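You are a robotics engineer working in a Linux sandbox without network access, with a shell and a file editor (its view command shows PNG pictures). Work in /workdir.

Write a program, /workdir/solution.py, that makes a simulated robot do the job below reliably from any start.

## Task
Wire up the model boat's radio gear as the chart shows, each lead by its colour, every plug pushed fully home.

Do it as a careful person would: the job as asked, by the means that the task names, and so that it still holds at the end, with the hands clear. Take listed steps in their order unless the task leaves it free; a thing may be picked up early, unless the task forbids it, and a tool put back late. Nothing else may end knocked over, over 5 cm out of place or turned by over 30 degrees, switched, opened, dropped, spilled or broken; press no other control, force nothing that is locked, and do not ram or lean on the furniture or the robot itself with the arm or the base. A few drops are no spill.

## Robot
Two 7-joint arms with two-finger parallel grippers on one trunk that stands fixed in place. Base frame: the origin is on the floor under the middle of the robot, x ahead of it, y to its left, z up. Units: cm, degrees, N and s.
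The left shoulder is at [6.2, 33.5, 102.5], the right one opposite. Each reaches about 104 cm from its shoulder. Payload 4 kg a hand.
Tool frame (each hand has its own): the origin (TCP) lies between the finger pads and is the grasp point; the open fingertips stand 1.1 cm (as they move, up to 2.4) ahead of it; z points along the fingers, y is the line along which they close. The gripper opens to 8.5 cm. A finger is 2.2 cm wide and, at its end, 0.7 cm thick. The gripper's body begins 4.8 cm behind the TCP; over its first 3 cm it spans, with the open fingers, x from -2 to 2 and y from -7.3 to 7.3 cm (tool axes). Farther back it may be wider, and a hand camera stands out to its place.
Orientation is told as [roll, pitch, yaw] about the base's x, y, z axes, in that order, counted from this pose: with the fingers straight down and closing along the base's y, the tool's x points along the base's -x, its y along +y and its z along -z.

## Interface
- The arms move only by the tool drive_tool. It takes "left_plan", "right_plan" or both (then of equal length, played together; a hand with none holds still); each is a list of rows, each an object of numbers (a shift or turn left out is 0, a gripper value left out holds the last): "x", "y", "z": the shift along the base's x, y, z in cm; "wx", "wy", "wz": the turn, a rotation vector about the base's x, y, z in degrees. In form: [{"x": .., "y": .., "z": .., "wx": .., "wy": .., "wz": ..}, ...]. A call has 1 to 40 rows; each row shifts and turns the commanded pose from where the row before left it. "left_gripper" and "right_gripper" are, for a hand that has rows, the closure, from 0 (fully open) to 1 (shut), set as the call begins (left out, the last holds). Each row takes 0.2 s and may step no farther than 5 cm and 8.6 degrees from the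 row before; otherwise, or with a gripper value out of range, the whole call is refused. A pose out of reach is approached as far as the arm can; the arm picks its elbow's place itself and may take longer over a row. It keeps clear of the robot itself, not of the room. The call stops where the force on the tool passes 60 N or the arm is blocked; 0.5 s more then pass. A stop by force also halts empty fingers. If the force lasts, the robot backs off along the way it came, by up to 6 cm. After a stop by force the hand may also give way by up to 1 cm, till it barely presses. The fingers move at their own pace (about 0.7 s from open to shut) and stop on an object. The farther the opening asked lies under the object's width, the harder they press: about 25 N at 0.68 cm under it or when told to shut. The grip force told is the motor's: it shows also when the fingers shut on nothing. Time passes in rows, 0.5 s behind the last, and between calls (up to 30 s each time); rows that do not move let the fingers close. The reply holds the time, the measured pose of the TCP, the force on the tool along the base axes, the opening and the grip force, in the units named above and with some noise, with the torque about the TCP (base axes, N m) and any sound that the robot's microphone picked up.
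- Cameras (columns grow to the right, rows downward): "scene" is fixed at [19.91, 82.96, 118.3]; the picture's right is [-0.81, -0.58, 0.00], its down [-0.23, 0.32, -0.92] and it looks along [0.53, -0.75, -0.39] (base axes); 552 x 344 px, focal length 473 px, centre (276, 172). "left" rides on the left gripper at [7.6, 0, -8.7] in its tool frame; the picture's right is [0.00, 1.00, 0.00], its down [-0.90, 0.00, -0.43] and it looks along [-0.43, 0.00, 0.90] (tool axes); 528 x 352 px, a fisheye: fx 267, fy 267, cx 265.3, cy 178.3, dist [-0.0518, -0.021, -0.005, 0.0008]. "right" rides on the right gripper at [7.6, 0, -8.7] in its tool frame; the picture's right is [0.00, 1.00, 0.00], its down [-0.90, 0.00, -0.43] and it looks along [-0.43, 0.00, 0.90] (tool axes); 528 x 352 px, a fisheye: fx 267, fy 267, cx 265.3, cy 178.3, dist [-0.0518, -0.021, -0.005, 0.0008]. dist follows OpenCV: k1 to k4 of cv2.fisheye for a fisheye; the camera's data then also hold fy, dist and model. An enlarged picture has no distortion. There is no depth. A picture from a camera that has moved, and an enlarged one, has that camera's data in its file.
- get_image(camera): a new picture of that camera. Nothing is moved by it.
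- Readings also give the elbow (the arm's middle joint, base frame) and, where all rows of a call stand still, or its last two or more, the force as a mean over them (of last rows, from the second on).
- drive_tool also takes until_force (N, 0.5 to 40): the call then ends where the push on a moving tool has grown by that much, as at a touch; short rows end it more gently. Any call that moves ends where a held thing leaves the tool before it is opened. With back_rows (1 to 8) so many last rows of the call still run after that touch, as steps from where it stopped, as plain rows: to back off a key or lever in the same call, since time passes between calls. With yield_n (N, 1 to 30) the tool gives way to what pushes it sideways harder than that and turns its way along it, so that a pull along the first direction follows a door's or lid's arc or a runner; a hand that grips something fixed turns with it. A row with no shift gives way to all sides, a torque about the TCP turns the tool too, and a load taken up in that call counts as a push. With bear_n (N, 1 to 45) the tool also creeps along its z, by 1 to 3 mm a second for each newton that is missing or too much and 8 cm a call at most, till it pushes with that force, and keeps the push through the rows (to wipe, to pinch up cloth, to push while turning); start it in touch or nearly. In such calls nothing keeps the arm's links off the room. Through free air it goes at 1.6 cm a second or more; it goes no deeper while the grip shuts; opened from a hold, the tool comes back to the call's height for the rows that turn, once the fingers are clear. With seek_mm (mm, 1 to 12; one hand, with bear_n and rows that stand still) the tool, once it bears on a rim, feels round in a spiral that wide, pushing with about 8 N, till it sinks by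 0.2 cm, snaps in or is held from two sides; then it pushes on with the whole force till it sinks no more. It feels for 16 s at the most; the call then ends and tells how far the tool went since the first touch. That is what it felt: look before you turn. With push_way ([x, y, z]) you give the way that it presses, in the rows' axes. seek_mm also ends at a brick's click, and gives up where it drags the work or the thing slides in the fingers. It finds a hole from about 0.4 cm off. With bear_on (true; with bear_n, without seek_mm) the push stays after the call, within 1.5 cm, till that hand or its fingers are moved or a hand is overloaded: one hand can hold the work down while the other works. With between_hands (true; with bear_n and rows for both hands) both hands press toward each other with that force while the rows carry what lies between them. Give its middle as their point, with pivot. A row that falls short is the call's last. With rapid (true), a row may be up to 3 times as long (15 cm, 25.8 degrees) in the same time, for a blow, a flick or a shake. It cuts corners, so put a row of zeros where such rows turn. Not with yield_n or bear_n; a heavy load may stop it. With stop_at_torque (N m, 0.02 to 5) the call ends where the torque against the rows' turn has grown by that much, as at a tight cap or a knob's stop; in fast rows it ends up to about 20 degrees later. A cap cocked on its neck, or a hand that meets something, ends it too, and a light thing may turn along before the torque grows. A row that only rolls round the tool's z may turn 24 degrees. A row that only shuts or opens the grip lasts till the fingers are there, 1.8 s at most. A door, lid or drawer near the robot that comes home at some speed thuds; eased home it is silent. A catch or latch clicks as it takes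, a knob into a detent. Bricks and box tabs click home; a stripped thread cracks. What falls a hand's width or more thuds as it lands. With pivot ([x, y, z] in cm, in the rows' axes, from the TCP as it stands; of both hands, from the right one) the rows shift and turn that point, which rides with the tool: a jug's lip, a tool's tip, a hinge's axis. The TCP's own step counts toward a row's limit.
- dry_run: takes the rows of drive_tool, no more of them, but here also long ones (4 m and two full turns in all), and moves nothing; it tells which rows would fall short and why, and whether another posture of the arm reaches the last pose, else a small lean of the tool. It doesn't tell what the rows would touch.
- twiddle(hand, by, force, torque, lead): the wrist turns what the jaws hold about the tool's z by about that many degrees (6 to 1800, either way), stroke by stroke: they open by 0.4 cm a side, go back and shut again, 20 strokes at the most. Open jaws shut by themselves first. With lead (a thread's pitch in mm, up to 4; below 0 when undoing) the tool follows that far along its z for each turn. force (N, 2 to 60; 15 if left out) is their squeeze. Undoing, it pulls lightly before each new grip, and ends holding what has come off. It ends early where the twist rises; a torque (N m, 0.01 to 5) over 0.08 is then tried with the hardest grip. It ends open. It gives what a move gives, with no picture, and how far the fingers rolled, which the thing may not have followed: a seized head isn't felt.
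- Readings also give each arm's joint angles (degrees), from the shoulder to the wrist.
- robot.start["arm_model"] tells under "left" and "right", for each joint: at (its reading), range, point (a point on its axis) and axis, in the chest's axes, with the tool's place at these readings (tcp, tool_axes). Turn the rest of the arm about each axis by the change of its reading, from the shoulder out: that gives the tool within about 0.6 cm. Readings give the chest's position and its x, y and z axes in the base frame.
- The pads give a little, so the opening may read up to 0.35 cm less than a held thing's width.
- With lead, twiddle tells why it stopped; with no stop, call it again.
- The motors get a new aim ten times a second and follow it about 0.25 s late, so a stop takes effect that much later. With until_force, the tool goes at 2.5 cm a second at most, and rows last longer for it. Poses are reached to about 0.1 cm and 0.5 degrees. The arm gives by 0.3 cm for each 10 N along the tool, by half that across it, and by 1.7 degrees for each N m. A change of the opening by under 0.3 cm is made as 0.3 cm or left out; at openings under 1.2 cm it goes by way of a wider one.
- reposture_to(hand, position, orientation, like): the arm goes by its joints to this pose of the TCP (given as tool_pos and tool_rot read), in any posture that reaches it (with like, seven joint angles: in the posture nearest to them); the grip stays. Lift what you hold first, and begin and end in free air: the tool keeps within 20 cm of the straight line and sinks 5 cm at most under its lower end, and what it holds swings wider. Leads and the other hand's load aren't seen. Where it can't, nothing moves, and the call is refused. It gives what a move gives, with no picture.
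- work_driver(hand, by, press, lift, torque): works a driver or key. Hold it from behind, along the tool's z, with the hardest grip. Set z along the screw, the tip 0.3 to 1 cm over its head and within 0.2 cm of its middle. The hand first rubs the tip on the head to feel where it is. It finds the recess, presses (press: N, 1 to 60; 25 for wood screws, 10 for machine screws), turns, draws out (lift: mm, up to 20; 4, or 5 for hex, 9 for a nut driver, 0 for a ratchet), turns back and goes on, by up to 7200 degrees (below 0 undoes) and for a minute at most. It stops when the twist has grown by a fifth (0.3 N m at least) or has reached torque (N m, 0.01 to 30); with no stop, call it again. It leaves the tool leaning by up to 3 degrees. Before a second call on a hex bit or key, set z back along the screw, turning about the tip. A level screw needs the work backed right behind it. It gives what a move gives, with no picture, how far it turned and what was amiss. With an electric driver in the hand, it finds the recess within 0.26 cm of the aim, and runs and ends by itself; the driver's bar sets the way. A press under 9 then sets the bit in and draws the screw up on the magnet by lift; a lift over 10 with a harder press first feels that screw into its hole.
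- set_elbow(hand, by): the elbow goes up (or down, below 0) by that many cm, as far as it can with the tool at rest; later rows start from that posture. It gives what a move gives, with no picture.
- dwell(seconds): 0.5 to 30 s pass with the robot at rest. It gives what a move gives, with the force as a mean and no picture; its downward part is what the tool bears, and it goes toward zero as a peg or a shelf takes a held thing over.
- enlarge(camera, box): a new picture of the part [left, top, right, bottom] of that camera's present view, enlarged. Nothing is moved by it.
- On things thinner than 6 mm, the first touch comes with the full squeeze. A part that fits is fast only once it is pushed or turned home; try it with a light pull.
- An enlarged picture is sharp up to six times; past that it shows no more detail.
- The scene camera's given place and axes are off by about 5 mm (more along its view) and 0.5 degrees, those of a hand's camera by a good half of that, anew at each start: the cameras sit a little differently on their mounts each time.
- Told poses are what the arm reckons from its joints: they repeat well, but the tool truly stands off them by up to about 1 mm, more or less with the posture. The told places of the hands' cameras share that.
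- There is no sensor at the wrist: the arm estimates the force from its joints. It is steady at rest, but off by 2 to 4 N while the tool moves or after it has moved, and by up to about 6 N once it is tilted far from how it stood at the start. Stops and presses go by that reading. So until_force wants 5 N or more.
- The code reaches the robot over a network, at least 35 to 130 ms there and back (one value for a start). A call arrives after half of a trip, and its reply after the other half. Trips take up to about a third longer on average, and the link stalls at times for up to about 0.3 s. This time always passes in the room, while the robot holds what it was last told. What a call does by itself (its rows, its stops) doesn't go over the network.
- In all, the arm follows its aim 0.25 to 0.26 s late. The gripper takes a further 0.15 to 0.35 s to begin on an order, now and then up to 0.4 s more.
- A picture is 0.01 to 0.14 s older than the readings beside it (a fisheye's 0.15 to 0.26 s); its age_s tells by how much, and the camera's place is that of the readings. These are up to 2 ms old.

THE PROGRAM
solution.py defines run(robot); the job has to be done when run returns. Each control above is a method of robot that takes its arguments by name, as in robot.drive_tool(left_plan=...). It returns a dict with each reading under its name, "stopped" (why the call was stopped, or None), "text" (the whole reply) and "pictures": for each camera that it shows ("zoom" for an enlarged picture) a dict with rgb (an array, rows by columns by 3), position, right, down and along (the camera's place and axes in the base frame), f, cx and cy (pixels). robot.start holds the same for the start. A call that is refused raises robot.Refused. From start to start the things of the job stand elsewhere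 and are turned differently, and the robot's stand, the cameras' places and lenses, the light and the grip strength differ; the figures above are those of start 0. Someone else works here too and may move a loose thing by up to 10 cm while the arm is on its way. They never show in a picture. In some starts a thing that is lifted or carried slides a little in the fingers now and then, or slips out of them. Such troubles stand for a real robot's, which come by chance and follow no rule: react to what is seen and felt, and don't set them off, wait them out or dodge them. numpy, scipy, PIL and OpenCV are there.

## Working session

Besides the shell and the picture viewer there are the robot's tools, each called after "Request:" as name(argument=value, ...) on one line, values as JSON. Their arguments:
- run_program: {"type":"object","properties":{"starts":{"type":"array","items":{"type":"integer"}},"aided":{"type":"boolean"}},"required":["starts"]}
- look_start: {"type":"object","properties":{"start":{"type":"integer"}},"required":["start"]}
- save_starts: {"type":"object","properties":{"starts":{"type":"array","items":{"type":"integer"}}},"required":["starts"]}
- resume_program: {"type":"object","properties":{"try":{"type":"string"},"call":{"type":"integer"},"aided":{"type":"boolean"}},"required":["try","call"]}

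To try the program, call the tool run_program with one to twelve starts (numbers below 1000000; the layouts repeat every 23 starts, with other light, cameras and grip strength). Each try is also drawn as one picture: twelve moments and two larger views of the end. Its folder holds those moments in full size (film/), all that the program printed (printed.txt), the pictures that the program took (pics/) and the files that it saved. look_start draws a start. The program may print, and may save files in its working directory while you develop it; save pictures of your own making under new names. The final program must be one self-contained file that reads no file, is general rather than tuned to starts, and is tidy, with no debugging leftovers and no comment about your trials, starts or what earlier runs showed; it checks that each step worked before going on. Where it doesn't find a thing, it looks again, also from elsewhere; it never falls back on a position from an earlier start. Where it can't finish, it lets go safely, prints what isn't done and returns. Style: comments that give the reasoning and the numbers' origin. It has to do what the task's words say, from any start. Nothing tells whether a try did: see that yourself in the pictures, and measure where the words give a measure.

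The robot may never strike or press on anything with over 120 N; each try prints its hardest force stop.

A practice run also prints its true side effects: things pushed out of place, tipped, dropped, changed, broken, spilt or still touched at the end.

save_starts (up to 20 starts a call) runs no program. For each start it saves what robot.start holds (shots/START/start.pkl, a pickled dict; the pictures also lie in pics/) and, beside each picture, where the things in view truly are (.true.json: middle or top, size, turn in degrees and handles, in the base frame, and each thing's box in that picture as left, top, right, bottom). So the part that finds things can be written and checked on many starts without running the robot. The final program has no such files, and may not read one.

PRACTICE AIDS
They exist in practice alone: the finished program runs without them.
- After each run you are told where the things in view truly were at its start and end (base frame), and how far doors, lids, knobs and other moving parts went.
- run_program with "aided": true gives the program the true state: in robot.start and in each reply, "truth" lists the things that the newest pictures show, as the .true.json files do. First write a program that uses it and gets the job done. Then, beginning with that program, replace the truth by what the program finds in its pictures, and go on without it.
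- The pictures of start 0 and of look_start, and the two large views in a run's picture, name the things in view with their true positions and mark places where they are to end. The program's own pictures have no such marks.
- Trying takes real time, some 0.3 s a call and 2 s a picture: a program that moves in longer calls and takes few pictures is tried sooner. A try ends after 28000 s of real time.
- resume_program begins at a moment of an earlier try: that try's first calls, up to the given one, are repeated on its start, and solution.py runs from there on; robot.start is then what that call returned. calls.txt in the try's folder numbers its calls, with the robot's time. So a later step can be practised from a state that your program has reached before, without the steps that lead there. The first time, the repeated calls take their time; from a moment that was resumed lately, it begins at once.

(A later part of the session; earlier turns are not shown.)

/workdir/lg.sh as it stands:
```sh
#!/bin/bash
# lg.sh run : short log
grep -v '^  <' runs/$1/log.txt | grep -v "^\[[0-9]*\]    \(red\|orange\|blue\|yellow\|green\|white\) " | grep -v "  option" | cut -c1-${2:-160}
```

```bash
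cd /workdir; cat src/b_view.py src/c_plugs.py
```

```text
# ---------------------------------------------------------------- pictures

class View:
    """A picture and its camera.  `mount` corrects the told place: shift and turn in camera axes."""

    def __init__(self, picture, mount=np.zeros(6)):
        self.rgb = np.asarray(picture["rgb"])
        self.told_at = np.array(picture["position"], float)
        axes = np.array([picture["right"], picture["down"], picture["along"]], float).T
        self.told_axes = Rotation.from_matrix(axes).as_matrix()
        self.focal = np.array([picture["f"], picture.get("fy", picture["f"])], float)
        self.middle = np.array([picture["cx"], picture["cy"]], float)
        self.fisheye = np.array(picture["dist"]) if picture.get("model") == "fisheye" else None
        self.maps, self.gain = {}, np.ones(3, np.float32)
        self.set_mount(mount)

    def set_mount(self, mount):
        self.at = self.told_at + self.told_axes @ mount[:3]
        self.axes = self.told_axes @ Rotation.from_rotvec(mount[3:], degrees=True).as_matrix()

    def project(self, points):
        q = (np.asarray(points, float) - self.at) @ self.axes
        if self.fisheye is None:
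            return q[..., :2] / np.maximum(q[..., 2:], 1e-3) * self.focal + self.middle
        off = np.maximum(np.linalg.norm(q[..., :2], axis=-1, keepdims=True), 1e-9)
        angle = np.minimum(np.arctan2(off, q[..., 2:]), 1.4)
        bent = angle * np.polyval(np.r_[self.fisheye[::-1], 1.0], angle ** 2)
        return q[..., :2] / off * bent * self.focal + self.middle

    def sees(self, points, margin=3):
        pixel = self.project(points)
        return ((pixel > margin) & (pixel < np.array(self.rgb.shape[1::-1]) - margin)).all(-1)

    def sample(self, image, points):
        """Values of `image` at a 2-D array of points in space (pixel centres lie at +0.5)."""
        pixel = (self.project(points) - 0.5).astype(np.float32)
        return cv2.remap(image, pixel, None, cv2.INTER_LINEAR, borderMode=cv2.BORDER_REPLICATE)

    def slide(self, point, height):
        """Move a point along its line of sight to this height."""
        way = point - self.at
        return self.at + way * (height - self.at[2]) / way[..., 2:]


def level_grid(middle, half, step):
    """Square grid of points round `middle`: first index along x, second along y."""
    d = np.arange(-round(half / step), round(half / step) + 1) * step
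    return middle + np.stack(np.broadcast_arrays(d[:, None], d[None, :], 0.0), -1)


def find_hole(view, near, radius, within):
    """Middle of the socket nearest to the look of one, on the level of `near`; None if unsure.

    A socket is a dark disc in a thin bright ring.  That step from dark to bright survives
    shadow, the black module and most glare, so it is all that is asked for.
    """
    step = 0.02
    if not view.sees(near, 12):
        return None
    grid = level_grid(near, within + 0.5, step)
    grey = np.log(view.rgb.astype(np.float32).mean(2) + 12.0)
    patch = cv2.GaussianBlur(view.sample(grey, grid), (0, 0), 1.0)
    rays = heading(np.arange(0.0, 360.0, 11.25))[:, :2]
    n, edge = len(patch), int(0.5 / step)

    def shifted(offset):
        i, j = np.rint(offset / step).astype(int) + edge
        return patch[i:i + n - 2 * edge, j:j + n - 2 * edge]

    rise = np.stack([shifted(r * (radius + 0.025)) - shifted(r * (radius - 0.07)) for r in rays])
    score = np.minimum(rise, 0.25).mean(0) + np.minimum(np.percentile(rise, 25, axis=0), 0.25)
    middle = np.array(np.unravel_index(score.argmax(), score.shape), float) + edge
    # Fit a circle to the steepest rise on each ray, twice, leaving out hidden parts.
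    along = np.arange(radius - 0.14, radius + 0.1, 0.005) / step
    for _ in range(2):
        at = (middle + rays[:, None] * along[None, :, None]).astype(np.float32)
        slope = np.diff(cv2.remap(patch, at[..., 1], at[..., 0], cv2.INTER_CUBIC), axis=1)
        slope = cv2.GaussianBlur(slope, (9, 1), 2.0)
        found = (along[slope.argmax(1)] + along[1:][slope.argmax(1)]) / 2
        design, good = np.c_[rays, np.ones(len(rays))], slope.max(1) > 0.003
        for limit in (0.06, 0.035, 0.025):
            if good.sum() < 20:
                return None
            fit = np.linalg.lstsq(design[good], found[good], rcond=None)[0]
            good = (np.abs(design @ fit - found) < limit / step) & (slope.max(1) > 0.003)
        middle += fit[:2]
    if good.sum() < 22 or abs(fit[2] * step - radius + 0.02) > 0.055:
        return None
    return grid[0, 0] + np.r_[middle * step, 0.0]


class Board:
    """Where the board stands: its origin and its turn about the vertical."""

    def __init__(self, pose):
        self.pose = np.array(pose, float)
        self.origin, self.yaw, self.table = self.pose[:3], self.pose[3], self.pose[2]
        self.axes = Rotation.from_euler("z", self.yaw, degrees=True).as_matrix()

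    def to_base(self, points):
        return np.asarray(points, float) @ self.axes.T + self.origin

    def to_board(self, points):
        return (points - self.origin) @ self.axes

    def socket(self, name):
        return self.to_base([0.0, *SOCKETS[name]])

    def open_to_plugs(self, points):
        """Is this on the table, within a lead's length of the board and short of the chart?"""
        x, y, _ = np.moveaxis(self.to_board(points), -1, 0)
        return (x > -11) & (x < np.where(np.abs(y) < CHART_HALF, CHART_FOOT, 33)) & (np.abs(y) < 60)

    def floor(self, point):
        """The height of what is under a point."""
        x, y, z = self.to_board(point)
        return self.table + max([0.0] + [top for x0, x1, y0, y1, top in FIXTURES if x0 < x < x1 and y0 < y < y1 and top < z])

    def clearance(self, points, boxes=()):
        """How far points are from the fixtures, the chart and any further boxes (not the table)."""
        p = self.to_board(points)
        x, y, z = np.moveaxis(p, -1, 0)
        chart = (z - CHART_SLOPE * (x - CHART_FOOT)) / np.hypot(1.0, CHART_SLOPE)
        gaps = [np.maximum(chart, np.abs(y) - CHART_HALF)]
        for x0, x1, y0, y1, top in [*FIXTURES, *boxes]:
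            out = np.stack([np.maximum(x0 - x, x - x1), np.maximum(y0 - y, y - y1), z - top])
            gaps.append(np.linalg.norm(np.maximum(out, 0), axis=0) + np.minimum(out.max(0), 0))
        return np.min(gaps, axis=0)


def find_board(views):
    """Rough pose of the board from the five coloured module tops; None if they are not seen."""
    tops = [(x, y + f * half, top, hue) for y, half, top, hue in MODULES if hue is not None
            for x in np.linspace(MODULE_X[0] + 0.4, MODULE_X[1] - 0.4, 4) for f in np.linspace(-0.9, 0.9, 4)]
    tops = np.array(tops)
    colours = [cv2.cvtColor(v.rgb.astype(np.float32) / 255, cv2.COLOR_RGB2HSV) for v in views]

    def share_seen(poses):
        points = (poses[:, None, :3] + heading(poses[:, 3])[:, None] * tops[:, :1]
                  + heading(poses[:, 3] + 90)[:, None] * tops[:, 1:2] + UP * tops[:, 2:3])
        hits = []
        for view, hsv in zip(views, colours):
            pixel = (view.project(points) - 0.5).astype(np.float32)
            h, s, v = cv2.split(cv2.remap(hsv, pixel, None, cv2.INTER_NEAREST))
            hits.append((np.abs(wrap(h - tops[:, 3])) < 14) & (s > 0.5) & (v > 0.15))
        return np.mean(hits, (0, 2))

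    # Anywhere before the robot, at the height of a table, about square to the robot.
    poses = lattice(np.arange(48, 76, 2.0), np.arange(-26, 27, 2.0), np.arange(68, 81, 3.0), np.arange(-12, 13, 4.0))
    for size in (1.0, 0.4, 0.2):
        best = poses[share_seen(poses).argmax()]
        d = np.arange(-3, 4) * size
        poses = best + lattice(d, d, d, d)
    share = share_seen(poses)
    return Board(poses[share > 0.97 * share.max()].mean(0)) if share.max() > 0.3 else None


def calibrate(shots, board):
    """Fit the board's pose and both cameras' mounts to the sockets seen in (hand, view) pairs.

    The mounts are told to about 3 mm and 0.3 degrees only, which is more than a hole's radius.
    Returns the board, the mounts and, for each hand, the number of views that bear them out.
    """
    guess = np.r_[board.pose, np.zeros(12)]
    prior = np.r_[np.full(4, 2.0), np.tile([0.4, 0.4, 0.4, 0.4, 0.4, 0.4], 2)]

    def apply(x):
        for hand, view in shots:
            view.set_mount(x[4 + 6 * HANDS.index(hand):][:6])
        return Board(x[:4])

    def misses(x, seen):
        """How far each line of sight passes from its socket, in the picture's two directions."""
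        placed = apply(x)
        return np.array([(v.project(placed.socket(name)) - pixel) / v.focal * depth
                         for _, v, name, pixel, depth in seen])

    x, seen = guess, []
    for within in (1.2, 0.5):
        board, seen = apply(x), []
        for hand, view in shots:
            for name in SOCKETS:
                hole = find_hole(view, board.socket(name), HOLE_RADIUS[LEAD_OF[name] in POWER_LEADS], within)
                if hole is not None:
                    seen.append((hand, view, name, view.project(hole), np.linalg.norm(hole - view.at)))
        if len(seen) < 8:
            return board, dict.fromkeys(HANDS, np.zeros(6)), dict.fromkeys(HANDS, 0)
        # Told poses are good to about 1 mm, so that is the scale of an honest miss.
        x = least_squares(lambda x: np.r_[misses(x, seen).ravel() / 0.1, (x - guess) / prior], x, loss="soft_l1").x
    good = np.linalg.norm(misses(x, seen), axis=1) < 0.25
    note("calib", np.round(x, 2), len(seen), good.sum(), np.sqrt((misses(x, seen)[good] ** 2).mean()).round(3))  #DBG
    keep("calib", dict(x=x, seen=[(h, v.told_at, v.told_axes, v.focal, v.middle, n, p, d) for h, v, n, p, d in seen]))  #DBG
    counts = {h: len({id(s[1]) for s, ok in zip(seen, good) if ok and s[0] == h}) for h in HANDS}
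    return apply(x), dict(zip(HANDS, x[4:].reshape(2, 6))), counts



# ---------------------------------------------------------------- finding plugs

class Plug:
    """A plug: the middle of its barrel, the bearing of its tail and how far the tail is raised."""

    def __init__(self, colour, pose, score=1.0):
        self.colour, self.score = colour, score
        self.pose = np.array(pose, float)
        self.at, self.yaw, self.pitch = self.pose[:3], self.pose[3], self.pose[4]
        self.pin = pin_way(self.pose)


def pin_way(poses):
    pitch = np.radians(poses[..., 4:])
    return -np.cos(pitch) * heading(poses[..., 3]) - np.sin(pitch) * UP


def colour_map(view, colour):
    """A picture that is about 1 higher on a lead of this colour than beside it."""
    if colour not in view.maps:
        rgb = cv2.GaussianBlur(view.rgb.astype(np.float32), (0, 0), 0.7) * view.gain
        if colour == "white":  # white is told by being brighter than what is next to it, in light or shade
            view.maps[colour] = np.log(rgb.min(2) + 10.0) / 0.3
        else:
            hue, saturation, value = cv2.split(cv2.cvtColor(rgb, cv2.COLOR_RGB2HSV))
            middle, tolerance = HUES[colour]
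            view.maps[colour] = (ramp(-np.abs(wrap(hue - middle)), -1.5 * tolerance, -tolerance)
                                 * ramp(saturation, 0.25, 0.6) * ramp(value, 10, 25)).astype(np.float32)
    return view.maps[colour]


def table_gain(view, board):
    """Channel gains that make the bare table grey, which takes out the camera's colour cast."""
    grid = level_grid(board.to_base([20.0, board.to_board(view.at)[1], 0.0]), 9.0, 0.3)
    rgb = view.sample(view.rgb, grid)[view.sees(grid)].astype(np.float32) + 1.0
    lit = rgb[rgb.sum(1) >= np.median(rgb.sum(1))]
    tint = np.median(lit / lit.mean(1, keepdims=True), axis=0)
    return np.clip(1.0 / tint, 0.85, 1.18).astype(np.float32)


# A plug's outline.  Flanks: place along the axis, radius.  Rims: place, radius, and angles round
# the half of the rim that shows, without its middle, which the pin or the cord hides.
FLANKS = [(t, 0.64) for t in (-1.0, -0.5, 0.0, 0.5, 1.0)] + [(-1.7, 0.33), (-2.1, 0.28)]
RIMS = [(BARREL_HALF, 0.63, (30, 55, 125, 150)), (-BARREL_HALF, 0.6, (20, 40, 140, 160))]


def outline(poses, eye, flanks=FLANKS, rims=RIMS):
    """Points on the outline of plugs as seen from `eye`, and the outward direction at each."""
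    middle, pin = poses[:, None, :3], pin_way(poses)[:, None]
    side = unit(np.cross(pin, middle - eye))
    along, radius = np.array(flanks).T[..., None]
    points = [middle + along * pin + sign * radius * side for sign in (-1, 1)]
    normals = [np.broadcast_to(sign * side, points[0].shape) for sign in (-1, 1)]
    for along, radius, angles in rims:
        end = middle + along * pin
        sight = unit(end - eye)
        squash = (sight * pin).sum(-1, keepdims=True)
        outward = np.sign(along) * unit(pin - squash * sight)
        turn = np.radians(angles)[:, None]
        points.append(end + radius * (np.cos(turn) * side + np.abs(squash) * np.sin(turn) * outward))
        normals.append(unit(np.abs(squash) * np.cos(turn) * side + np.sin(turn) * outward))
    return np.concatenate(points, 1), np.concatenate(normals, 1)


def likeness(poses, colour, views, probes=(0.06, 0.14, 0.28)):
    """For each view and pose, how much of the outline has the colour inside and not outside."""
    scores = []
    for view in views:
        points, normals = outline(poses, view.at)
        image = colour_map(view, colour)
        steps = [view.sample(image, points - d * normals) - view.sample(image, points + d * normals) for d in probes]
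        scores.append((np.clip(steps, -0.3, 1.0) * view.sees(points)).mean((0, 2)))
    return np.array(scores)


def climb(score, start, spread, rounds=9, count=160):
    """Maximise by drawing trials round the best ones so far (the cross-entropy method)."""
    chance = np.random.default_rng(0)
    best, shape = np.array(start, float), np.diag(np.square(spread)) + 1e-12 * np.eye(len(start))
    for _ in range(rounds):
        trials = best + chance.normal(size=(count, len(best))) @ np.linalg.cholesky(shape).T
        top = trials[np.argsort(-score(trials))[:count // 8]]
        shape = 0.3 * shape + 0.7 * (top - best).T @ (top - best) / len(top)
        best = top.mean(0)
    return best


def fit_plug(plug, views, spread):
    """The pose near `plug` that suits the views best.  Its score is that of the second best view."""
    def score(poses):
        stray = ((poses - plug.pose) / np.maximum(spread, 1e-3)) ** 2
        return likeness(poses, plug.colour, views).mean(0) - 0.002 * stray.sum(1)

    pose = climb(score, plug.pose, spread)
    scores = likeness(pose[None], plug.colour, views)[:, 0] * [fullness(pose, plug.colour, v) for v in views]
    return Plug(plug.colour, pose, np.sort(scores)[-2:][0])


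def fullness(pose, colour, view):
    """Share of the barrel's inside that stands out from its surroundings; lettering has gaps."""
    image, pin = colour_map(view, colour), pin_way(pose)
    side = unit(np.cross(pin, pose[:3] - view.at))
    inside = pose[:3] + np.linspace(-1.2, 1.2, 17)[:, None, None] * pin + np.linspace(-0.4, 0.4, 7)[:, None] * side
    points, normals = outline(pose[None], view.at)
    inside, around = view.sample(image, inside), np.median(view.sample(image, points + 0.3 * normals))
    return np.mean(inside - around > 0.5 * max(np.percentile(inside, 75) - around, 0.3)) ** 2


def cord_sign(plug, views):
    """How clearly a cord leaves the tail, 3.4 cm from the middle, where a pin would have ended."""
    fan = np.repeat(plug.pose[None, None], 5, 0).repeat(25, 1)
    fan[..., 3] += np.linspace(-30, 30, 25)
    fan[..., 4] += np.linspace(-8, 8, 5)[:, None]
    ridges = [v.sample(colour_map(v, plug.colour), plug.at - 3.4 * pin_way(fan)) for v in views]
    return np.mean([np.minimum(r.max(1) - np.median(r, axis=1), 1.0) for r in ridges])


def disc(radius):
    size = 2 * int(round(radius)) + 1
    return cv2.getStructuringElement(cv2.MORPH_ELLIPSE, (size, size))


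def find_plugs(colour, views, board, spot, half):
    """All plugs of this colour within `half` of `spot` that two of the views agree on, the clearest first."""
    step, found = 0.12, []
    grid = level_grid(np.r_[spot[:2], board.table + BARREL_RADIUS], half + 3.0, step)
    for view in views:
        # Barrels are wider than cords and narrower than modules or the chart's fields.
        flat = view.sample(colour_map(view, colour), grid)
        blobs = cv2.morphologyEx(flat, cv2.MORPH_OPEN, disc(0.4 / step)) - cv2.morphologyEx(flat, cv2.MORPH_OPEN, disc(1.0 / step))
        blobs = cv2.GaussianBlur(np.minimum(blobs, 1.0) * view.sees(grid), (0, 0), 0.6 / step)
        peaks = (blobs == cv2.dilate(blobs, disc(1.2 / step))) & (blobs > 0.25) & board.open_to_plugs(grid)
        for peak in grid[peaks][np.argsort(-blobs[peaks])][:10]:
            seeing = [v for v in views if v.sees(peak, 8)]
            if len(seeing) < 2 or any(np.linalg.norm(view.slide(p.at, peak[2]) - peak) < 1.3 for p in found):
                continue
            # One view gives the line of sight; the others tell how high on it the plug is.
            places = np.array([view.slide(peak, board.table + h) for h in np.arange(BARREL_RADIUS, 9.0, 0.55)])
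            poses = np.array([[*at, yaw, pitch] for at in places[board.clearance(places) > 0.2]
                              for yaw in range(0, 360, 15) for pitch in (0, 35, 70)])
            if not len(poses):
                continue
            rough = likeness(poses, colour, seeing, (0.35,)).mean(0)
            if rough.max() < PLUG_SEEN:
                continue
            ends = [fit_plug(Plug(colour, pose), seeing, [0.3, 0.3, 0.4, 10, 12])
                    for pose in (poses[rough.argmax()], poses[rough.argmax()] * [1, 1, 1, 1, -1] + [0, 0, 0, 180, 0])]
            for end in ends:
                end.score *= 0.6 + 0.4 * cord_sign(end, seeing)
            plug = max(ends, key=lambda p: p.score)
            if (plug.score > PLUG_SEEN and plug.at[2] > board.table and board.open_to_plugs(plug.at)
                    and board.clearance(plug.at) > 0.3 and all(np.linalg.norm(plug.at - p.at) > 1.1 for p in found)):
                found.append(plug)
    return sorted(found, key=lambda p: -p.score)


def streak_map(view, colour, spot):
    """Like colour_map, from 0 to 1, but only for what is under 2 cm wide at the distance of `spot`."""
    width = int(2.0 * view.focal[0] / ((spot - view.at) @ view.axes[:, 2])) | 1
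    streaks = cv2.morphologyEx(colour_map(view, colour), cv2.MORPH_TOPHAT, np.ones((width, width), np.uint8))
    return ramp(streaks, 0.4, 1.2) if colour == "white" else streaks


def cord_points(colour, views, spot, half, heights):
    """Places (x, y) round `spot` where all views show this lead at one of these heights."""
    streaks = [cv2.dilate(streak_map(v, colour, spot), disc(2)) for v in views]
    points = [np.full((1, 2), 1e3)]
    for height in heights:
        grid = level_grid(np.r_[spot[:2], height], half, 0.15)
        seen = np.array([v.sees(grid) for v in views])
        shown = np.array([v.sample(s, grid) > 0.5 for v, s in zip(views, streaks)])
        points.append(grid[(shown | ~seen).all(0) & (2 * seen.sum(0) > len(views))][:, :2])
    return np.concatenate(points)


def trace_cord(plug, views, board):
    """Points along the cord from a plug's tail on, as far as it shows (a beam search)."""
    step, bends = 0.6, np.random.default_rng(0).normal(size=(60, 3)) * 0.25
    streaks = [cv2.GaussianBlur(streak_map(v, plug.colour, plug.at), (0, 0), 1.5) for v in views]
    paths, ways = (plug.at - RELIEF_END * plug.pin)[None, None], -plug.pin[None]
    totals, shown = np.zeros(1), np.ones((1, 1))
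    for _ in range(20):
        next_ways = unit(ways[:, None] + bends)
        ends = paths[:, -1:] + step * next_ways
        seen = np.mean([v.sample(s, ends) * v.sees(ends) for v, s in zip(views, streaks)], axis=0)
        buried = (ends[..., 2] < board.table - 0.1) | (board.clearance(ends) < -0.2)
        gains = totals[:, None] + seen - 0.8 * ((next_ways - ways[:, None]) ** 2).sum(-1) - buried
        i, j = np.unravel_index(np.argsort(-gains.ravel())[:80], gains.shape)
        paths, shown = np.concatenate([paths[i], ends[i, j, None]], 1), np.c_[shown[i], seen[i, j]]
        ways, totals = next_ways[i, j], gains[i, j]
    lost = np.flatnonzero(np.convolve(shown[0], np.ones(3) / 3, "valid") < 0.4)
    return paths[0, :lost[0] + 1] if len(lost) else paths[0]


def edge_share(poses, colour, view, probes, with_pin):
    """Like likeness, for one close view.

    The glossy barrel and the pin mirror what is round them, so here any change of colour counts as well.
    """
    tip, radius = BARREL_HALF + PIN_LENGTH[colour in POWER_LEADS], PIN_RADIUS[colour in POWER_LEADS]
    flanks = [(-2.15, 0.26), (-1.85, 0.3)]
    rims = [(BARREL_HALF, 0.63, (25, 40, 55, 70, 110, 125, 140, 155)), (-BARREL_HALF, 0.6, (20, 35, 145, 160)), (-2.22, 0.25, (15, 165))]
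    if with_pin:
        flanks.append((tip - 0.3, radius))
        rims += [(tip - 0.27, radius, (30, 50, 130, 150)), (tip - 0.03, 0.45 * radius, (60, 80, 100, 120))]
    if "log" not in view.maps:
        view.maps["log"] = np.log(cv2.GaussianBlur(view.rgb.astype(np.float32), (0, 0), 1.2) + 15.0)
    points, normals = outline(poses, view.at, flanks, rims)
    steps = [view.sample(view.maps["log"], points - d * normals) - view.sample(view.maps["log"], points + d * normals) for d in probes]
    return 0.6 * np.tanh(np.linalg.norm(steps, axis=-1) / 0.35).mean((0, 2)) + 0.4 * likeness(poses, colour, [view], probes)[0]


def find_hold(colour, hold, pose, view):
    """How the plug really lies between the fingers, and how well that shows.

    One camera cannot tell how deep the plug is in the fingers; that is taken from the grasp.
    """
    axes, grip = tool_axes(*pose[1:]), hold.at - GRIP_BEHIND * hold.pin

    def in_tool(x):
        """x: slide along the plug, place across the jaws, depth, tilt (about the pads' middle)."""
        tilt = np.radians(x[:, 3:])
        pin = np.c_[-np.cos(tilt), 0 * tilt, np.sin(tilt)]
        return grip * [1, 0, 1] + (GRIP_BEHIND + x[:, :1]) * pin + np.c_[0 * tilt, x[:, 1:3]]

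    def shown(x, probes):
        poses = np.c_[pose[0] + in_tool(x) @ axes.T, np.full(len(x), pose[1]), pose[2] + x[:, 3]]
        return edge_share(poses, colour, view, probes, True)

    def score(x, probes=(0.025, 0.06)):
        return shown(x, probes) - 0.004 * (((x - [0, 0, 0, hold.tilt]) / [0.6, 0.2, 0.05, 12]) ** 2).sum(1)

    trials = lattice(np.arange(-1.2, 1.21, 0.08), np.arange(-0.24, 0.25, 0.08), 0.0, hold.tilt + np.arange(-30, 31, 3.0))
    x = climb(score, trials[score(trials, (0.07,)).argmax()], [0.08, 0.04, 0.03, 3.0])
    return Hold(in_tool(x[None])[0], x[3]), shown(x[None], (0.06,))[0]


def find_seat(colour, top, view):
    """How far a plug stands out of the socket at `top`; None if no such plug shows there."""
    away = unit((top - view.at) * [1, 1, 0])
    across = np.cross(UP, away)

    def poses(x):
        """x: height, and shifts across and along the view, which stand for the camera's errors."""
        at = top + (BARREL_HALF + x[:, :1]) * UP + x[:, 1:2] * across + x[:, 2:] * away
        return np.c_[at, np.zeros(len(x)), np.full(len(x), 90.0)]

    def score(x, probes=(0.04, 0.08)):
        return edge_share(poses(x), colour, view, probes, False) - 0.004 * ((x / [0.8, 0.2, 0.03]) ** 2).sum(1)

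    trials = lattice(np.arange(-0.4, 1.5, 0.06), np.arange(-0.3, 0.31, 0.06), 0.0)
    x = climb(score, trials[score(trials, (0.08,)).argmax()], [0.06, 0.04, 0.02], rounds=5)
    note("  seat", colour, x, score(x[None]), likeness(poses(x[None]), colour, [view])[0])  #DBG
    return x[0] if likeness(poses(x[None]), colour, [view])[0, 0] > 0.25 and score(x[None])[0] > 0.45 else None
```

```bash
cd /workdir; ./lg.sh 012_start0 150
```

```text
[25] calib [60.87 10.82 74.15 -0.11  0.03  0.06  0.12  0.09 -0.02 -0.07  0.03 -0.11 -0.11  0.03  0.02  0.07] 46 46 0.035
[25] views {'left': 7, 'right': 5}
[49] CONNECT orange FUSE OUT left
[51]   close 1.0 [-0.04 -0.04  0.   -0.41  0.  ]
[53]   touch -0.16
[56]   hold 0.86 [-0.43 -0.    1.82] -0.4 seen [-0.08  0.08 -0.09] -2.9 free 0.75
[56]   bench [-0.4  13.    4.45] 10
[59]   laid -0.01
[62]   touch -0.15
[64]   hold 0.84 [-0.41  0.    2.11] 12.0 seen [-0.03  0.11 -0.07] -4.1 free 0.59
[66]   hold 0.88 [-0.41  0.    2.11] 12.0 seen [ 0.15  0.06 -0.04] -2.8 free 0.42
[68]   hole [-0.07  0.    0.  ]
[71]   first -0.02 []
[72]   seek 0.56 [ 0.03 -0.02 -0.54] 91.4 []
[73]   pushed ['snap'] [-0.02 -0.03 -0.08] 92.8
[76]   seat orange [-0.   -0.02 -0.01] [0.8] [0.66]
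[85] FETCH orange [ 70.95  45.15  74.8  267.38   0.  ]
[91]   pinch left [71.73 33.46 74.69 87.97  0.  ] 0 [-0.35  0.    1.9 ] to [ 74.7   44.89  74.8  220.     0.  ]
[97] SETBACK the left hand did not get there (out of reach)
[107] FETCH orange [ 71.29  46.65  75.13 243.45   5.3 ]
[113]   pinch left [68.48 39.04 75.51 86.11  0.  ] 0 [-0.35  0.    2.18] to [ 74.7   44.89  74.8  220.     0.  ]
[129] CONNECT orange CONTROLLER POWER left
[131]   close 1.0 [-0.07  0.07  0.    0.26  0.  ]
[133]   touch -0.19
[136]   hold 0.76 [-0.42  0.    2.11] 12.2 seen [-0.2  -0.07 -0.01] -3.2 free 0.78
[138]   hold 0.78 [-0.62 -0.07  2.1 ] 9.0 seen [ 0.32  0.19 -0.07] 1.0 free 0.45
[140]   hole [-0.08  0.07  0.  ]
[143]   first -0.04 []
[144]   seek 0.54 [-0.15  0.01 -0.49] 91.8 []
[145]   pushed ['snap'] [-0.09  0.03  0.03] 92.8
[148]   seat orange [-0.07  0.06 -0.01] [0.98] [1.]
[151] SETBACK the left hand did not get there (out of reach)
[163] CONNECT red FUSE IN left
[165]   close 1.0 [-0.04  0.   -0.   -0.05  0.  ]
[167]   touch -0.16
[170]   hold 0.84 [-0.37  0.    1.82] 0.1 seen [-0.1   0.1  -0.03] -4.9 free 0.72
[170]   bench [ 0.4  33.85  4.95] -4
[172]   laid -0.15
[175]   touch -0.26
[177]   hold 0.95 [-0.31 -0.    1.97] 11.7 seen [-0.03  0.1  -0.02] -3.1 free 0.48
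[179]   hold 0.8 [-0.31 -0.    1.97] 11.7 seen [ 0.17  0.04 -0.03] -2.2 free 0.28
[181]   hole [-0.09 -0.01  0.  ]
[184]   first -0.04 []
[185]   seek 0.45 [-0.15  0.04 -0.41] 92.2 []
[186]   pushed ['snap'] [-0.14  0.04  0.1 ] 93.0
[189]   seat red [ 0.   -0.01 -0.01] [0.74] [0.45]
[199] CONNECT red BATTERY OUT left
[201]   close 1.0 [ 0.09 -0.02 -0.    0.01  0.  ]
[203]   touch -0.18
[206]   hold 0.81 [-0.36  0.    1.86] -4.3 seen [-0.03  0.16 -0.04] -5.5 free 0.7
[206]   bench [ 0.4  34.85  4.95] -35
[208]   laid -0.15
[211]   touch -0.25
[213]   hold 0.87 [-0.38  0.    2.  ] 11.7 seen [-0.07  0.05 -0.01] -2.3 free 0.6
[215]   hold 0.76 [-0.38  0.    2.  ] 11.7 seen [ 0.11  0.1  -0.01] -1.3 free 0.41
[217]   hole [-0.15 -0.07  0.  ]
[220]   first 0.02 []
[221]   seek 0.57 [ 0.   -0.1  -0.59] 92.0 []
[222]   pushed ['snap'] [-0.08 -0.08 -0.05] 93.4
[225]   seat red [-0.14 -0.07 -0.01] [0.78] [0.58]
[248] CONNECT green SERVO IN right
[250]   close 0.98 [ 0.08 -0.01  0.    0.12  0.  ]
[252]   touch -0.18
[255]   hold 0.83 [-0.47  0.    1.89] -0.5 seen [-0.1   0.14  0.04] 0.8 free 0.77
[255]   bench [  0.4  -23.1    4.75] -16
[257]   laid -0.2
[260]   touch -0.06
[262]   hold 0.86 [-0.4   0.    2.11] 11.7 seen [0.08 0.15 0.04] 2.3 free 0.49
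[264]   hold 0.74 [-0.4   0.    2.11] 11.7 seen [-0.03  0.12  0.04] 3.0 free 0.6
[266]   hole [0.14 0.04 0.  ]
[269]   first 0.56 []
[270]   pushed ['snap'] [0.12 0.07 0.01] 90.8
[273]   seat green [ 0.04 -0.04 -0.  ] [0.78] [0.64]
[282] CONNECT green RECEIVER RUDDER right
[284]   close 0.98 [-0.03  0.16  0.   -0.96  0.  ]
[286]   touch -0.2
[289]   hold 0.72 [-0.36 -0.    1.86] -0.1 seen [-0.08  0.08 -0.  ] 2.0 free 0.63
[289]   bench [-0.4  -8.7   4.15] -10
[292]   laid 0.24
[296]   touch 0.21
[298]   hold 0.79 [-0.32  0.    2.17] 11.9 seen [ 0.42  0.14 -0.09] 5.6 free 0.06
[302]   touch 0.21
[304]   hold 0.78 [-0.46 -0.    2.21] 12.0 seen [ 0.38  0.13 -0.09] 4.9 free 0.25
[308]   touch 0.21
[310]   hold 0.86 [-0.37 -0.    2.19] 11.7 seen [0.24 0.16 0.04] -1.1 free 0.31
[312]   hold 0.76 [-0.37 -0.    2.19] 11.7 seen [ 0.23  0.15 -0.06] 4.7 free 0.3
[314]   hole [0.12 0.13 0.  ]
[317]   first 0.0 []
[318]   seek 0.84 [ 0.04  0.07 -0.84] 90.2 []
[319]   pushed ['snap'] [ 0.19  0.13 -0.28] 91.9
[322]   seat green [0.05 0.06 0.01] [0.88] [0.95]
[331] CONNECT yellow RECEIVER SPEED right
[333]   close 1.0 [ 0.04 -0.03  0.   -0.08 -0.  ]
[335]   touch -0.19
[338]   hold 0.8 [-0.37 -0.    2.05] -16.4 seen [-0.01  0.15 -0.  ] -2.8 free 0.74
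[338]   bench [-0.4  -1.5   4.95] -35
[340]   laid -0.29
[343]   touch 0.08
[345]   hold 0.79 [-0.44  0.    1.99] 12.1 seen [ 0.4  0.1 -0.1] 4.9 free 0.13
[348]   touch -0.25
[350]   hold 0.8 [-0.41  0.    1.98] 11.8 seen [-0.32  0.14  0.1 ] -0.6 free 0.87
[354]   touch 0.17
[356]   hold 0.65 [-0.37  0.    2.2 ] 12.3 seen [ 0.43  0.13 -0.12] 10.5 free 0.1
[358]   hold 0.75 [0.07 0.13 2.08] 22.8 seen [-0.19  0.04  0.11] 0.1 free 0.32
[359]   bench [-0.4  -0.5   4.95] -60
[362]   laid 0.24
[365]   touch -0.24
[367]   hold 0.74 [-0.38 -0.    1.98] 11.9 seen [-0.55  0.1   0.14] 0.6 free 1.07
[371]   touch 0.29
[372] SETBACK the fingers did not close on the barrel
[382] CONNECT yellow RECEIVER SPEED right
[384]   close 0.99 [-0.16  0.04 -0.    0.07  0.  ]
[386]   touch -0.19
[389]   hold 0.77 [-0.38 -0.    2.13] 9.7 seen [-0.11 -0.08  0.05] -0.8 free 0.67
[391]   hold 0.85 [-0.5  -0.08  2.18] 8.9 seen [0.06 0.28 0.  ] -0.1 free 0.61
[393]   hole [0.14 0.13 0.  ]
[396]   first 0.11 []
[397]   seek 0.73 [ 0.13  0.1  -0.84] 91.5 []
[398]   pushed ['snap'] [ 0.26  0.12 -0.01] 92.2
[401]   seat yellow [0.06 0.06 0.01] [0.78] [0.55]
[423] FETCH yellow [ 60.95  10.64  79.1  351.02   0.  ]
[429]   pinch left [ 69.05   5.45  79.29 112.83   0.  ] 0 [-0.35  0.    1.5 ] to [ 77.17  -4.28  74.8  155.     0.  ]
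[453] CONNECT yellow CONTROLLER SIGNAL right
[455]   close 0.95 [ 0.06  0.12  0.   -0.31  0.  ]
[458]   touch 1.33
[458] SETBACK something is in the fingers' way
[470] CONNECT yellow CONTROLLER SIGNAL right
[472]   close 1.0 [ 0.06  0.09  0.   -0.24  0.  ]
[475]   touch 1.66
[475] SETBACK something is in the fingers' way
[486] CONNECT blue CONTROLLER MOTOR left
[488]   close 0.86 [-0.01 -0.04  0.   -0.13  0.  ]
[490]   touch -0.16
[493]   hold 0.78 [-0.33 -0.    1.82] 0.0 seen [-0.05  0.15 -0.07] -4.2 free 0.63
[493]   bench [ 0.4  11.    4.45] -5
[496]   laid -0.02
[500]   touch 0.0
[502]   hold 0.76 [-0.37 -0.    2.09] 11.8 seen [-0.59  0.11  0.06] -3.7 free 1.12
[505]   touch -0.14
[507]   hold 0.76 [-0.38 -0.    2.1 ] 12.0 seen [-0.64  0.11  0.06] -3.6 free 1.19
[510]   touch -0.13
[512]   hold 0.76 [-0.37 -0.    2.09] 12.0 seen [-0.68  0.13  0.04] -5.1 free 1.21
[514]   hold 0.72 [-1.04  0.13  2.13] 6.9 seen [ 0.21  0.02 -0.03] 1.7 free 0.99
[516]   hole [-0.08  0.08  0.  ]
[519]   first 0.13 []
[520]   seek 0.45 [ 0.24  0.13 -0.58] 90.6 []
[522]   pushed [] [ 0.77  0.04 -0.09] 94.5
[525]   seat blue [ 0.61  0.14 -0.03] [0.89] [0.93]
[532]   seat blue [-0.02 -0.12  0.  ] [0.37] [-0.02]
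[534] SETBACK the plug in CONTROLLER MOTOR is not home
[545] CONNECT blue CONTROLLER MOTOR left
[547]   close 0.94 [ 0.05  0.05 -0.   -0.13  0.  ]
[549]   touch -0.17
[552]   hold 0.82 [-0.33  0.    2.1 ] 12.1 seen [-0.16  0.15 -0.02] -3.5 free 0.65
[554]   hold 0.77 [-0.49  0.15  2.08] 8.6 seen [ 0.36 -0.02 -0.07] 1.1 free 0.27
[556]   hole [-0.09  0.05  0.  ]
[559]   first 0.03 []
[560]   seek 0.5 [-0.05  0.01 -0.53] 90.4 []
[561]   pushed ['snap'] [-0.03  0.03  0.01] 91.2
[564]   seat blue [-0.    0.07 -0.03] [0.91] [0.91]
[605] FETCH blue [ 63.16  25.08  78.6  387.12   0.  ]
[611]   pinch left [ 71.61  20.98  78.42 104.6    0.  ] 0 [-0.35  0.    1.5 ] to [ 74.68  34.19  74.8  220.     0.  ]
[688] SETBACK no loose blue plug is to be seen
[733] FETCH blue [ 69.74  28.48  75.25 107.4   11.79]
[739]   pinch left [67.71 28.43 84.37 90.76  0.  ] 0 [-0.35  0.    1.5 ] to [ 75.64  32.95  74.8  215.     0.  ]
[744] SETBACK the fingers did not close on the cord
[754] CONNECT white RECEIVER LIGHT left
[756]   close 1.0 [-0.02 -0.05  0.   -0.01  0.  ]
[758]   touch -0.18
[761]   hold 0.59 [-0.34 -0.    1.89] -7.9 seen [ 0.03  0.16 -0.08] -4.2 free 0.65
[761]   bench [ -0.4  -15.7    4.15] 10
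[764]   laid 0.12
[767]   touch -0.04
[769]   hold 0.84 [-0.39 -0.    2.09] 12.1 seen [-0.08  0.1  -0.07] -3.6 free 0.62
[771]   hold 0.69 [-0.39 -0.    2.09] 12.1 seen [0.13 0.09 0.  ] -3.0 free 0.43
[773]   hole [0.03 0.19 0.  ]
[776]   first -0.07 []
[777]   seek 0.67 [-0.1   0.21 -0.6 ] 91.9 []
[778]   pushed ['snap'] [0.05 0.15 0.08] 93.7
[781]   seat white [-0.    0.15 -0.  ] [0.98] [1.]
[792] CONNECT white MAST LIGHT IN right
[795]   close 0.4 [-0.15 -0.46 -0.    0.18 -0.  ]
[797]   touch -0.2
[800]   hold 0.8 [-0.3 -0.   2. ] 18.1 seen [ 0.28 -0.03 -0.11] -0.9 free 0.12
[800]   bench [  0.4  -33.6    4.45] 35
[803]   laid 0.09
[806]   touch -0.19
[808]   hold 0.82 [-0.37 -0.    2.06] 11.7 seen [-1.65  0.18  0.83] 13.6 free 2.34
[811]   touch -0.17
[813]   hold 0.75 [-0.41  0.    2.09] 11.8 seen [ 1.05  0.16 -0.47] 14.4 free -0.6
[816]   touch -0.16
[818]   hold 0.75 [-0.4  -0.    2.09] 11.8 seen [-0.39  0.21  0.26] 12.5 free 0.99
[820]   hold 0.67 [-0.79  0.21  2.35] 24.3 seen [ 0.54 -0.12 -0.3 ] 11.3 free 0.4
[821]   bench [  0.4  -30.6    4.45] 60
[824]   laid 0.3
[827]   touch -0.17
[829]   hold 0.83 [-0.39 -0.    2.08] 12.1 seen [-0.26  0.19  0.2 ] 13.5 free 0.84
[831]   hold 0.8 [-0.39 -0.    2.08] 12.1 seen [ 0.77  0.11 -0.45] 31.9 free -0.3
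[832] SETBACK there is no room to change the grip
[856] CONNECT white MAST LIGHT IN right
[858]   close 0.16 [ 0.15  0.05  0.   -1.46 -0.  ]
[858] SETBACK the white plug is not where it was
[868] CONNECT white MAST LIGHT IN right
[870]   close 0.14 [ 0.16  0.07  0.   -1.75 -0.  ]
[870] SETBACK the white plug is not where it was
[880] CONNECT white MAST LIGHT IN right
[882]   close 0.13 [ 0.09  0.12 -0.   -0.59  0.  ]
[882] SETBACK the white plug is not where it was
```

View /workdir/runs/012_start0/film.png

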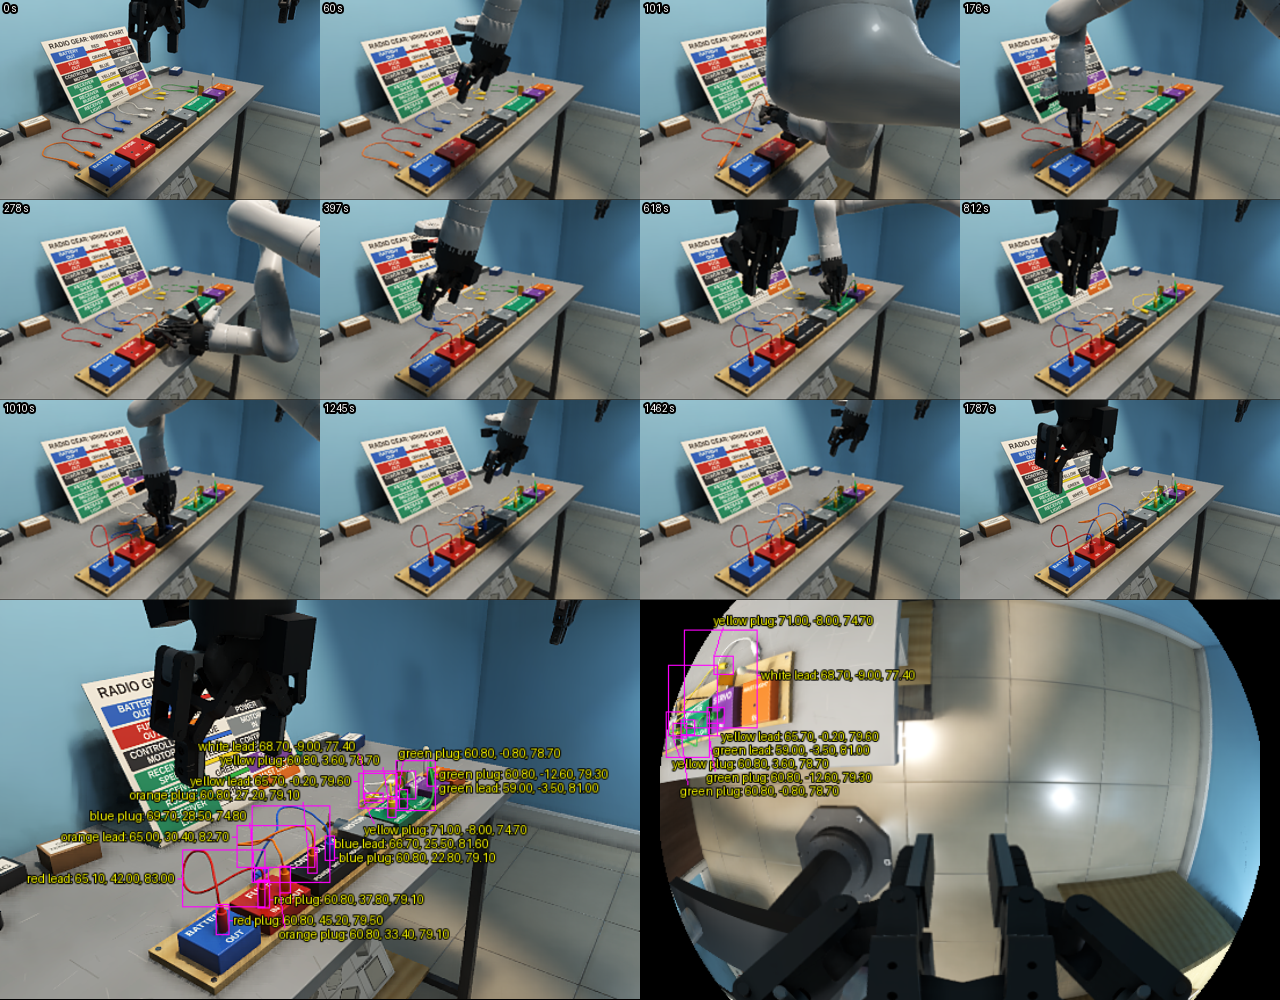

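```bash
cd /workdir; ./lg.sh 012_start2 130 | grep -v "hole\|close \|first\|seat "
```

```text
[25] calib [60.8  -8.89 74.1   0.05 -0.06  0.04  0.16 -0.22  0.04 -0.36  0.18 -0.18  0.4   0.09  0.15 -0.02] 66 65 0.047
[25] views {'left': 7, 'right': 7}
[49] CONNECT orange FUSE OUT left
[53]   touch -0.14
[56]   hold 0.88 [-0.44 -0.    1.84] -0.1 seen [-0.03 -0.1  -0.09] -3.6 free 0.72
[56]   bench [ 0.4  13.    4.45] 10
[59]   laid 0.01
[62]   touch -0.11
[64]   hold 0.88 [-0.35  0.    2.1 ] 12.3 seen [ 0.06 -0.1  -0.08] -3.1 free 0.45
[66]   hold 0.84 [-0.35  0.    2.1 ] 12.3 seen [ 0.08 -0.06 -0.07] -3.6 free 0.43
[72]   seek 0.61 [ 0.46 -0.25 -0.65] 92.1 []
[74]   pushed [] [ 0.49 -0.23 -0.55] 94.3
[99] FETCH orange [ 70.76  24.48  74.75 272.46   0.  ]
[105]   pinch left [72.24 12.93 74.64 89.6   0.  ] 0 [-0.35  0.    1.9 ] to [ 74.56  25.18  74.75 220.     0.  ]
[111] SETBACK the left hand did not get there (out of reach)
[121] CONNECT orange CONTROLLER POWER left
[125]   touch -0.15
[128]   hold 0.77 [-0.35  0.    1.75] 12.0 seen [-0.1   0.07 -0.02] -2.6 free 0.55
[130]   hold 0.76 [-0.45  0.07  1.73] 9.4 seen [ 0.18 -0.06 -0.06] -0.3 free 0.36
[136]   seek 0.45 [-0.1  -0.05 -0.45] 91.0 []
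[137]   pushed ['snap'] [-0.06 -0.09  0.05] 91.8
[149] CONNECT red FUSE IN left
[153]   touch -0.15
[156]   hold 0.8 [-0.36 -0.    1.63] -4.0 seen [-0.02 -0.05  0.01] -1.9 free 0.67
[156]   bench [ 1.2  27.1   4.45] -21
[159]   laid 0.1
[162]   touch -0.1
[164]   hold 0.67 [-0.41  0.    2.09] 11.6 seen [-0.85 -0.07  0.08] -3.7 free 1.43
[167]   touch -0.11
[169]   hold 0.78 [-0.34 -0.    2.1 ] 12.0 seen [-0.99 -0.05  0.11] -4.2 free 1.5
[172]   touch -0.12
[174]   hold 0.78 [-0.4  -0.    2.08] 11.7 seen [-0.64 -0.06  0.04] -4.4 free 1.2
[176]   hold 0.76 [-1.03 -0.06  2.12] 7.3 seen [0.1  0.01 0.01] 0.1 free 1.1
[182]   pushed ['snap'] [ 0.26 -0.19 -0.48] 92.6
[188] SETBACK the left hand did not get there (out of reach)
[200] CONNECT red BATTERY OUT left
[204]   touch -0.17
[207]   hold 0.77 [-0.33  0.    2.1 ] 12.0 seen [-0.08  0.04 -0.03] -3.5 free 0.58
[209]   hold 0.83 [-0.42  0.04  2.08] 8.5 seen [ 0.06 -0.09 -0.04] 0.3 free 0.5
[215]   pushed ['snap'] [ 0.05 -0.2  -0.14] 91.6
[241] CONNECT green SERVO IN right
[245]   touch -0.16
[248]   hold 0.81 [-0.39 -0.    1.9 ] 0.1 seen [-0.13 -0.06  0.04] -1.0 free 0.73
[248]   bench [  0.4  -32.6    4.45] 10
[250]   laid -0.28
[253]   touch -0.15
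[255]   hold 0.6 [-0.36  0.    2.1 ] 12.1 seen [ 0.11 -0.01  0.01] -1.1 free 0.41
[257]   hold 0.79 [-0.36  0.    2.1 ] 12.1 seen [ 0.07 -0.03  0.01] -1.2 free 0.45
[263]   seek 0.76 [-0.01 -0.1  -0.67] 91.4 []
[265]   pushed [] [ 0.49 -0.23 -0.46] 92.7
[284] FETCH green [ 70.23 -37.49  74.82 236.52   7.78]
[290] SETBACK the green plug cannot be reached
[298] FETCH green [ 70.25 -37.48  74.8  236.35   6.84]
[304] SETBACK the green plug cannot be reached
[312] FETCH green [ 70.25 -37.47  74.82 236.44   7.76]
[318] SETBACK the green plug cannot be reached
[326] FETCH green [ 70.25 -37.5   74.81 236.35   7.06]
[332] SETBACK the green plug cannot be reached
[340] CONNECT yellow RECEIVER SPEED right
[344]   touch -0.16
[347]   hold 0.81 [-0.34  0.    2.1 ] -20.0 seen [-0.05 -0.02 -0.03] 3.6 free 0.71
[347]   bench [-0.4  -0.5   4.95] -35
[349]   laid -0.27
[352]   touch -0.26
[354]   hold 0.84 [-0.46  0.    1.99] 11.7 seen [-0.04 -0.02  0.04] 0.2 free 0.64
[356]   hold 0.85 [-0.46  0.    1.99] 11.7 seen [0.08 0.01 0.  ] 0.2 free 0.51
[362]   seek 0.87 [ 0.06 -0.   -0.53] 91.7 []
[364]   pushed [] [ 0.52  0.09 -0.33] 95.3
[368] SETBACK the right hand did not get there (out of reach)
[378] CONNECT yellow CONTROLLER SIGNAL right
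[382]   touch -0.18
[385]   hold 0.74 [-0.35 -0.    2.08] 12.0 seen [-0.12  0.15  0.01] -2.7 free 0.62
[387]   hold 0.82 [-0.46  0.15  2.1 ] 9.4 seen [-0.03 -0.16  0.02] 0.1 free 0.66
[393]   seek 0.82 [ 0.1  -0.1  -0.81] 91.9 []
[394]   pushed ['snap'] [ 0.19 -0.07  0.02] 92.7
[406] CONNECT blue CONTROLLER MOTOR left
[411]   touch -0.16
[414]   hold 0.85 [-0.39  0.    1.93] -8.0 seen [ 0.01 -0.08 -0.1 ] -3.3 free 0.7
[414]   bench [ 0.4  11.    4.45] -9
[417]   laid 0.06
[420]   touch -0.15
[422]   hold 0.67 [-0.28  0.    2.03] 9.6 seen [-0.72 -0.1  -0.01] -4.6 free 1.18
[425]   touch -0.06
[427]   hold 0.67 [-0.26 -0.    2.04] 11.0 seen [-0.86 -0.06  0.12] -3.1 free 1.28
[430]   touch -0.12
[432]   hold 0.73 [-0.32 -0.    2.07] 11.8 seen [-0.65 -0.1   0.04] -4.7 free 1.14
[433] SETBACK the left hand did not get there (out of reach)
```

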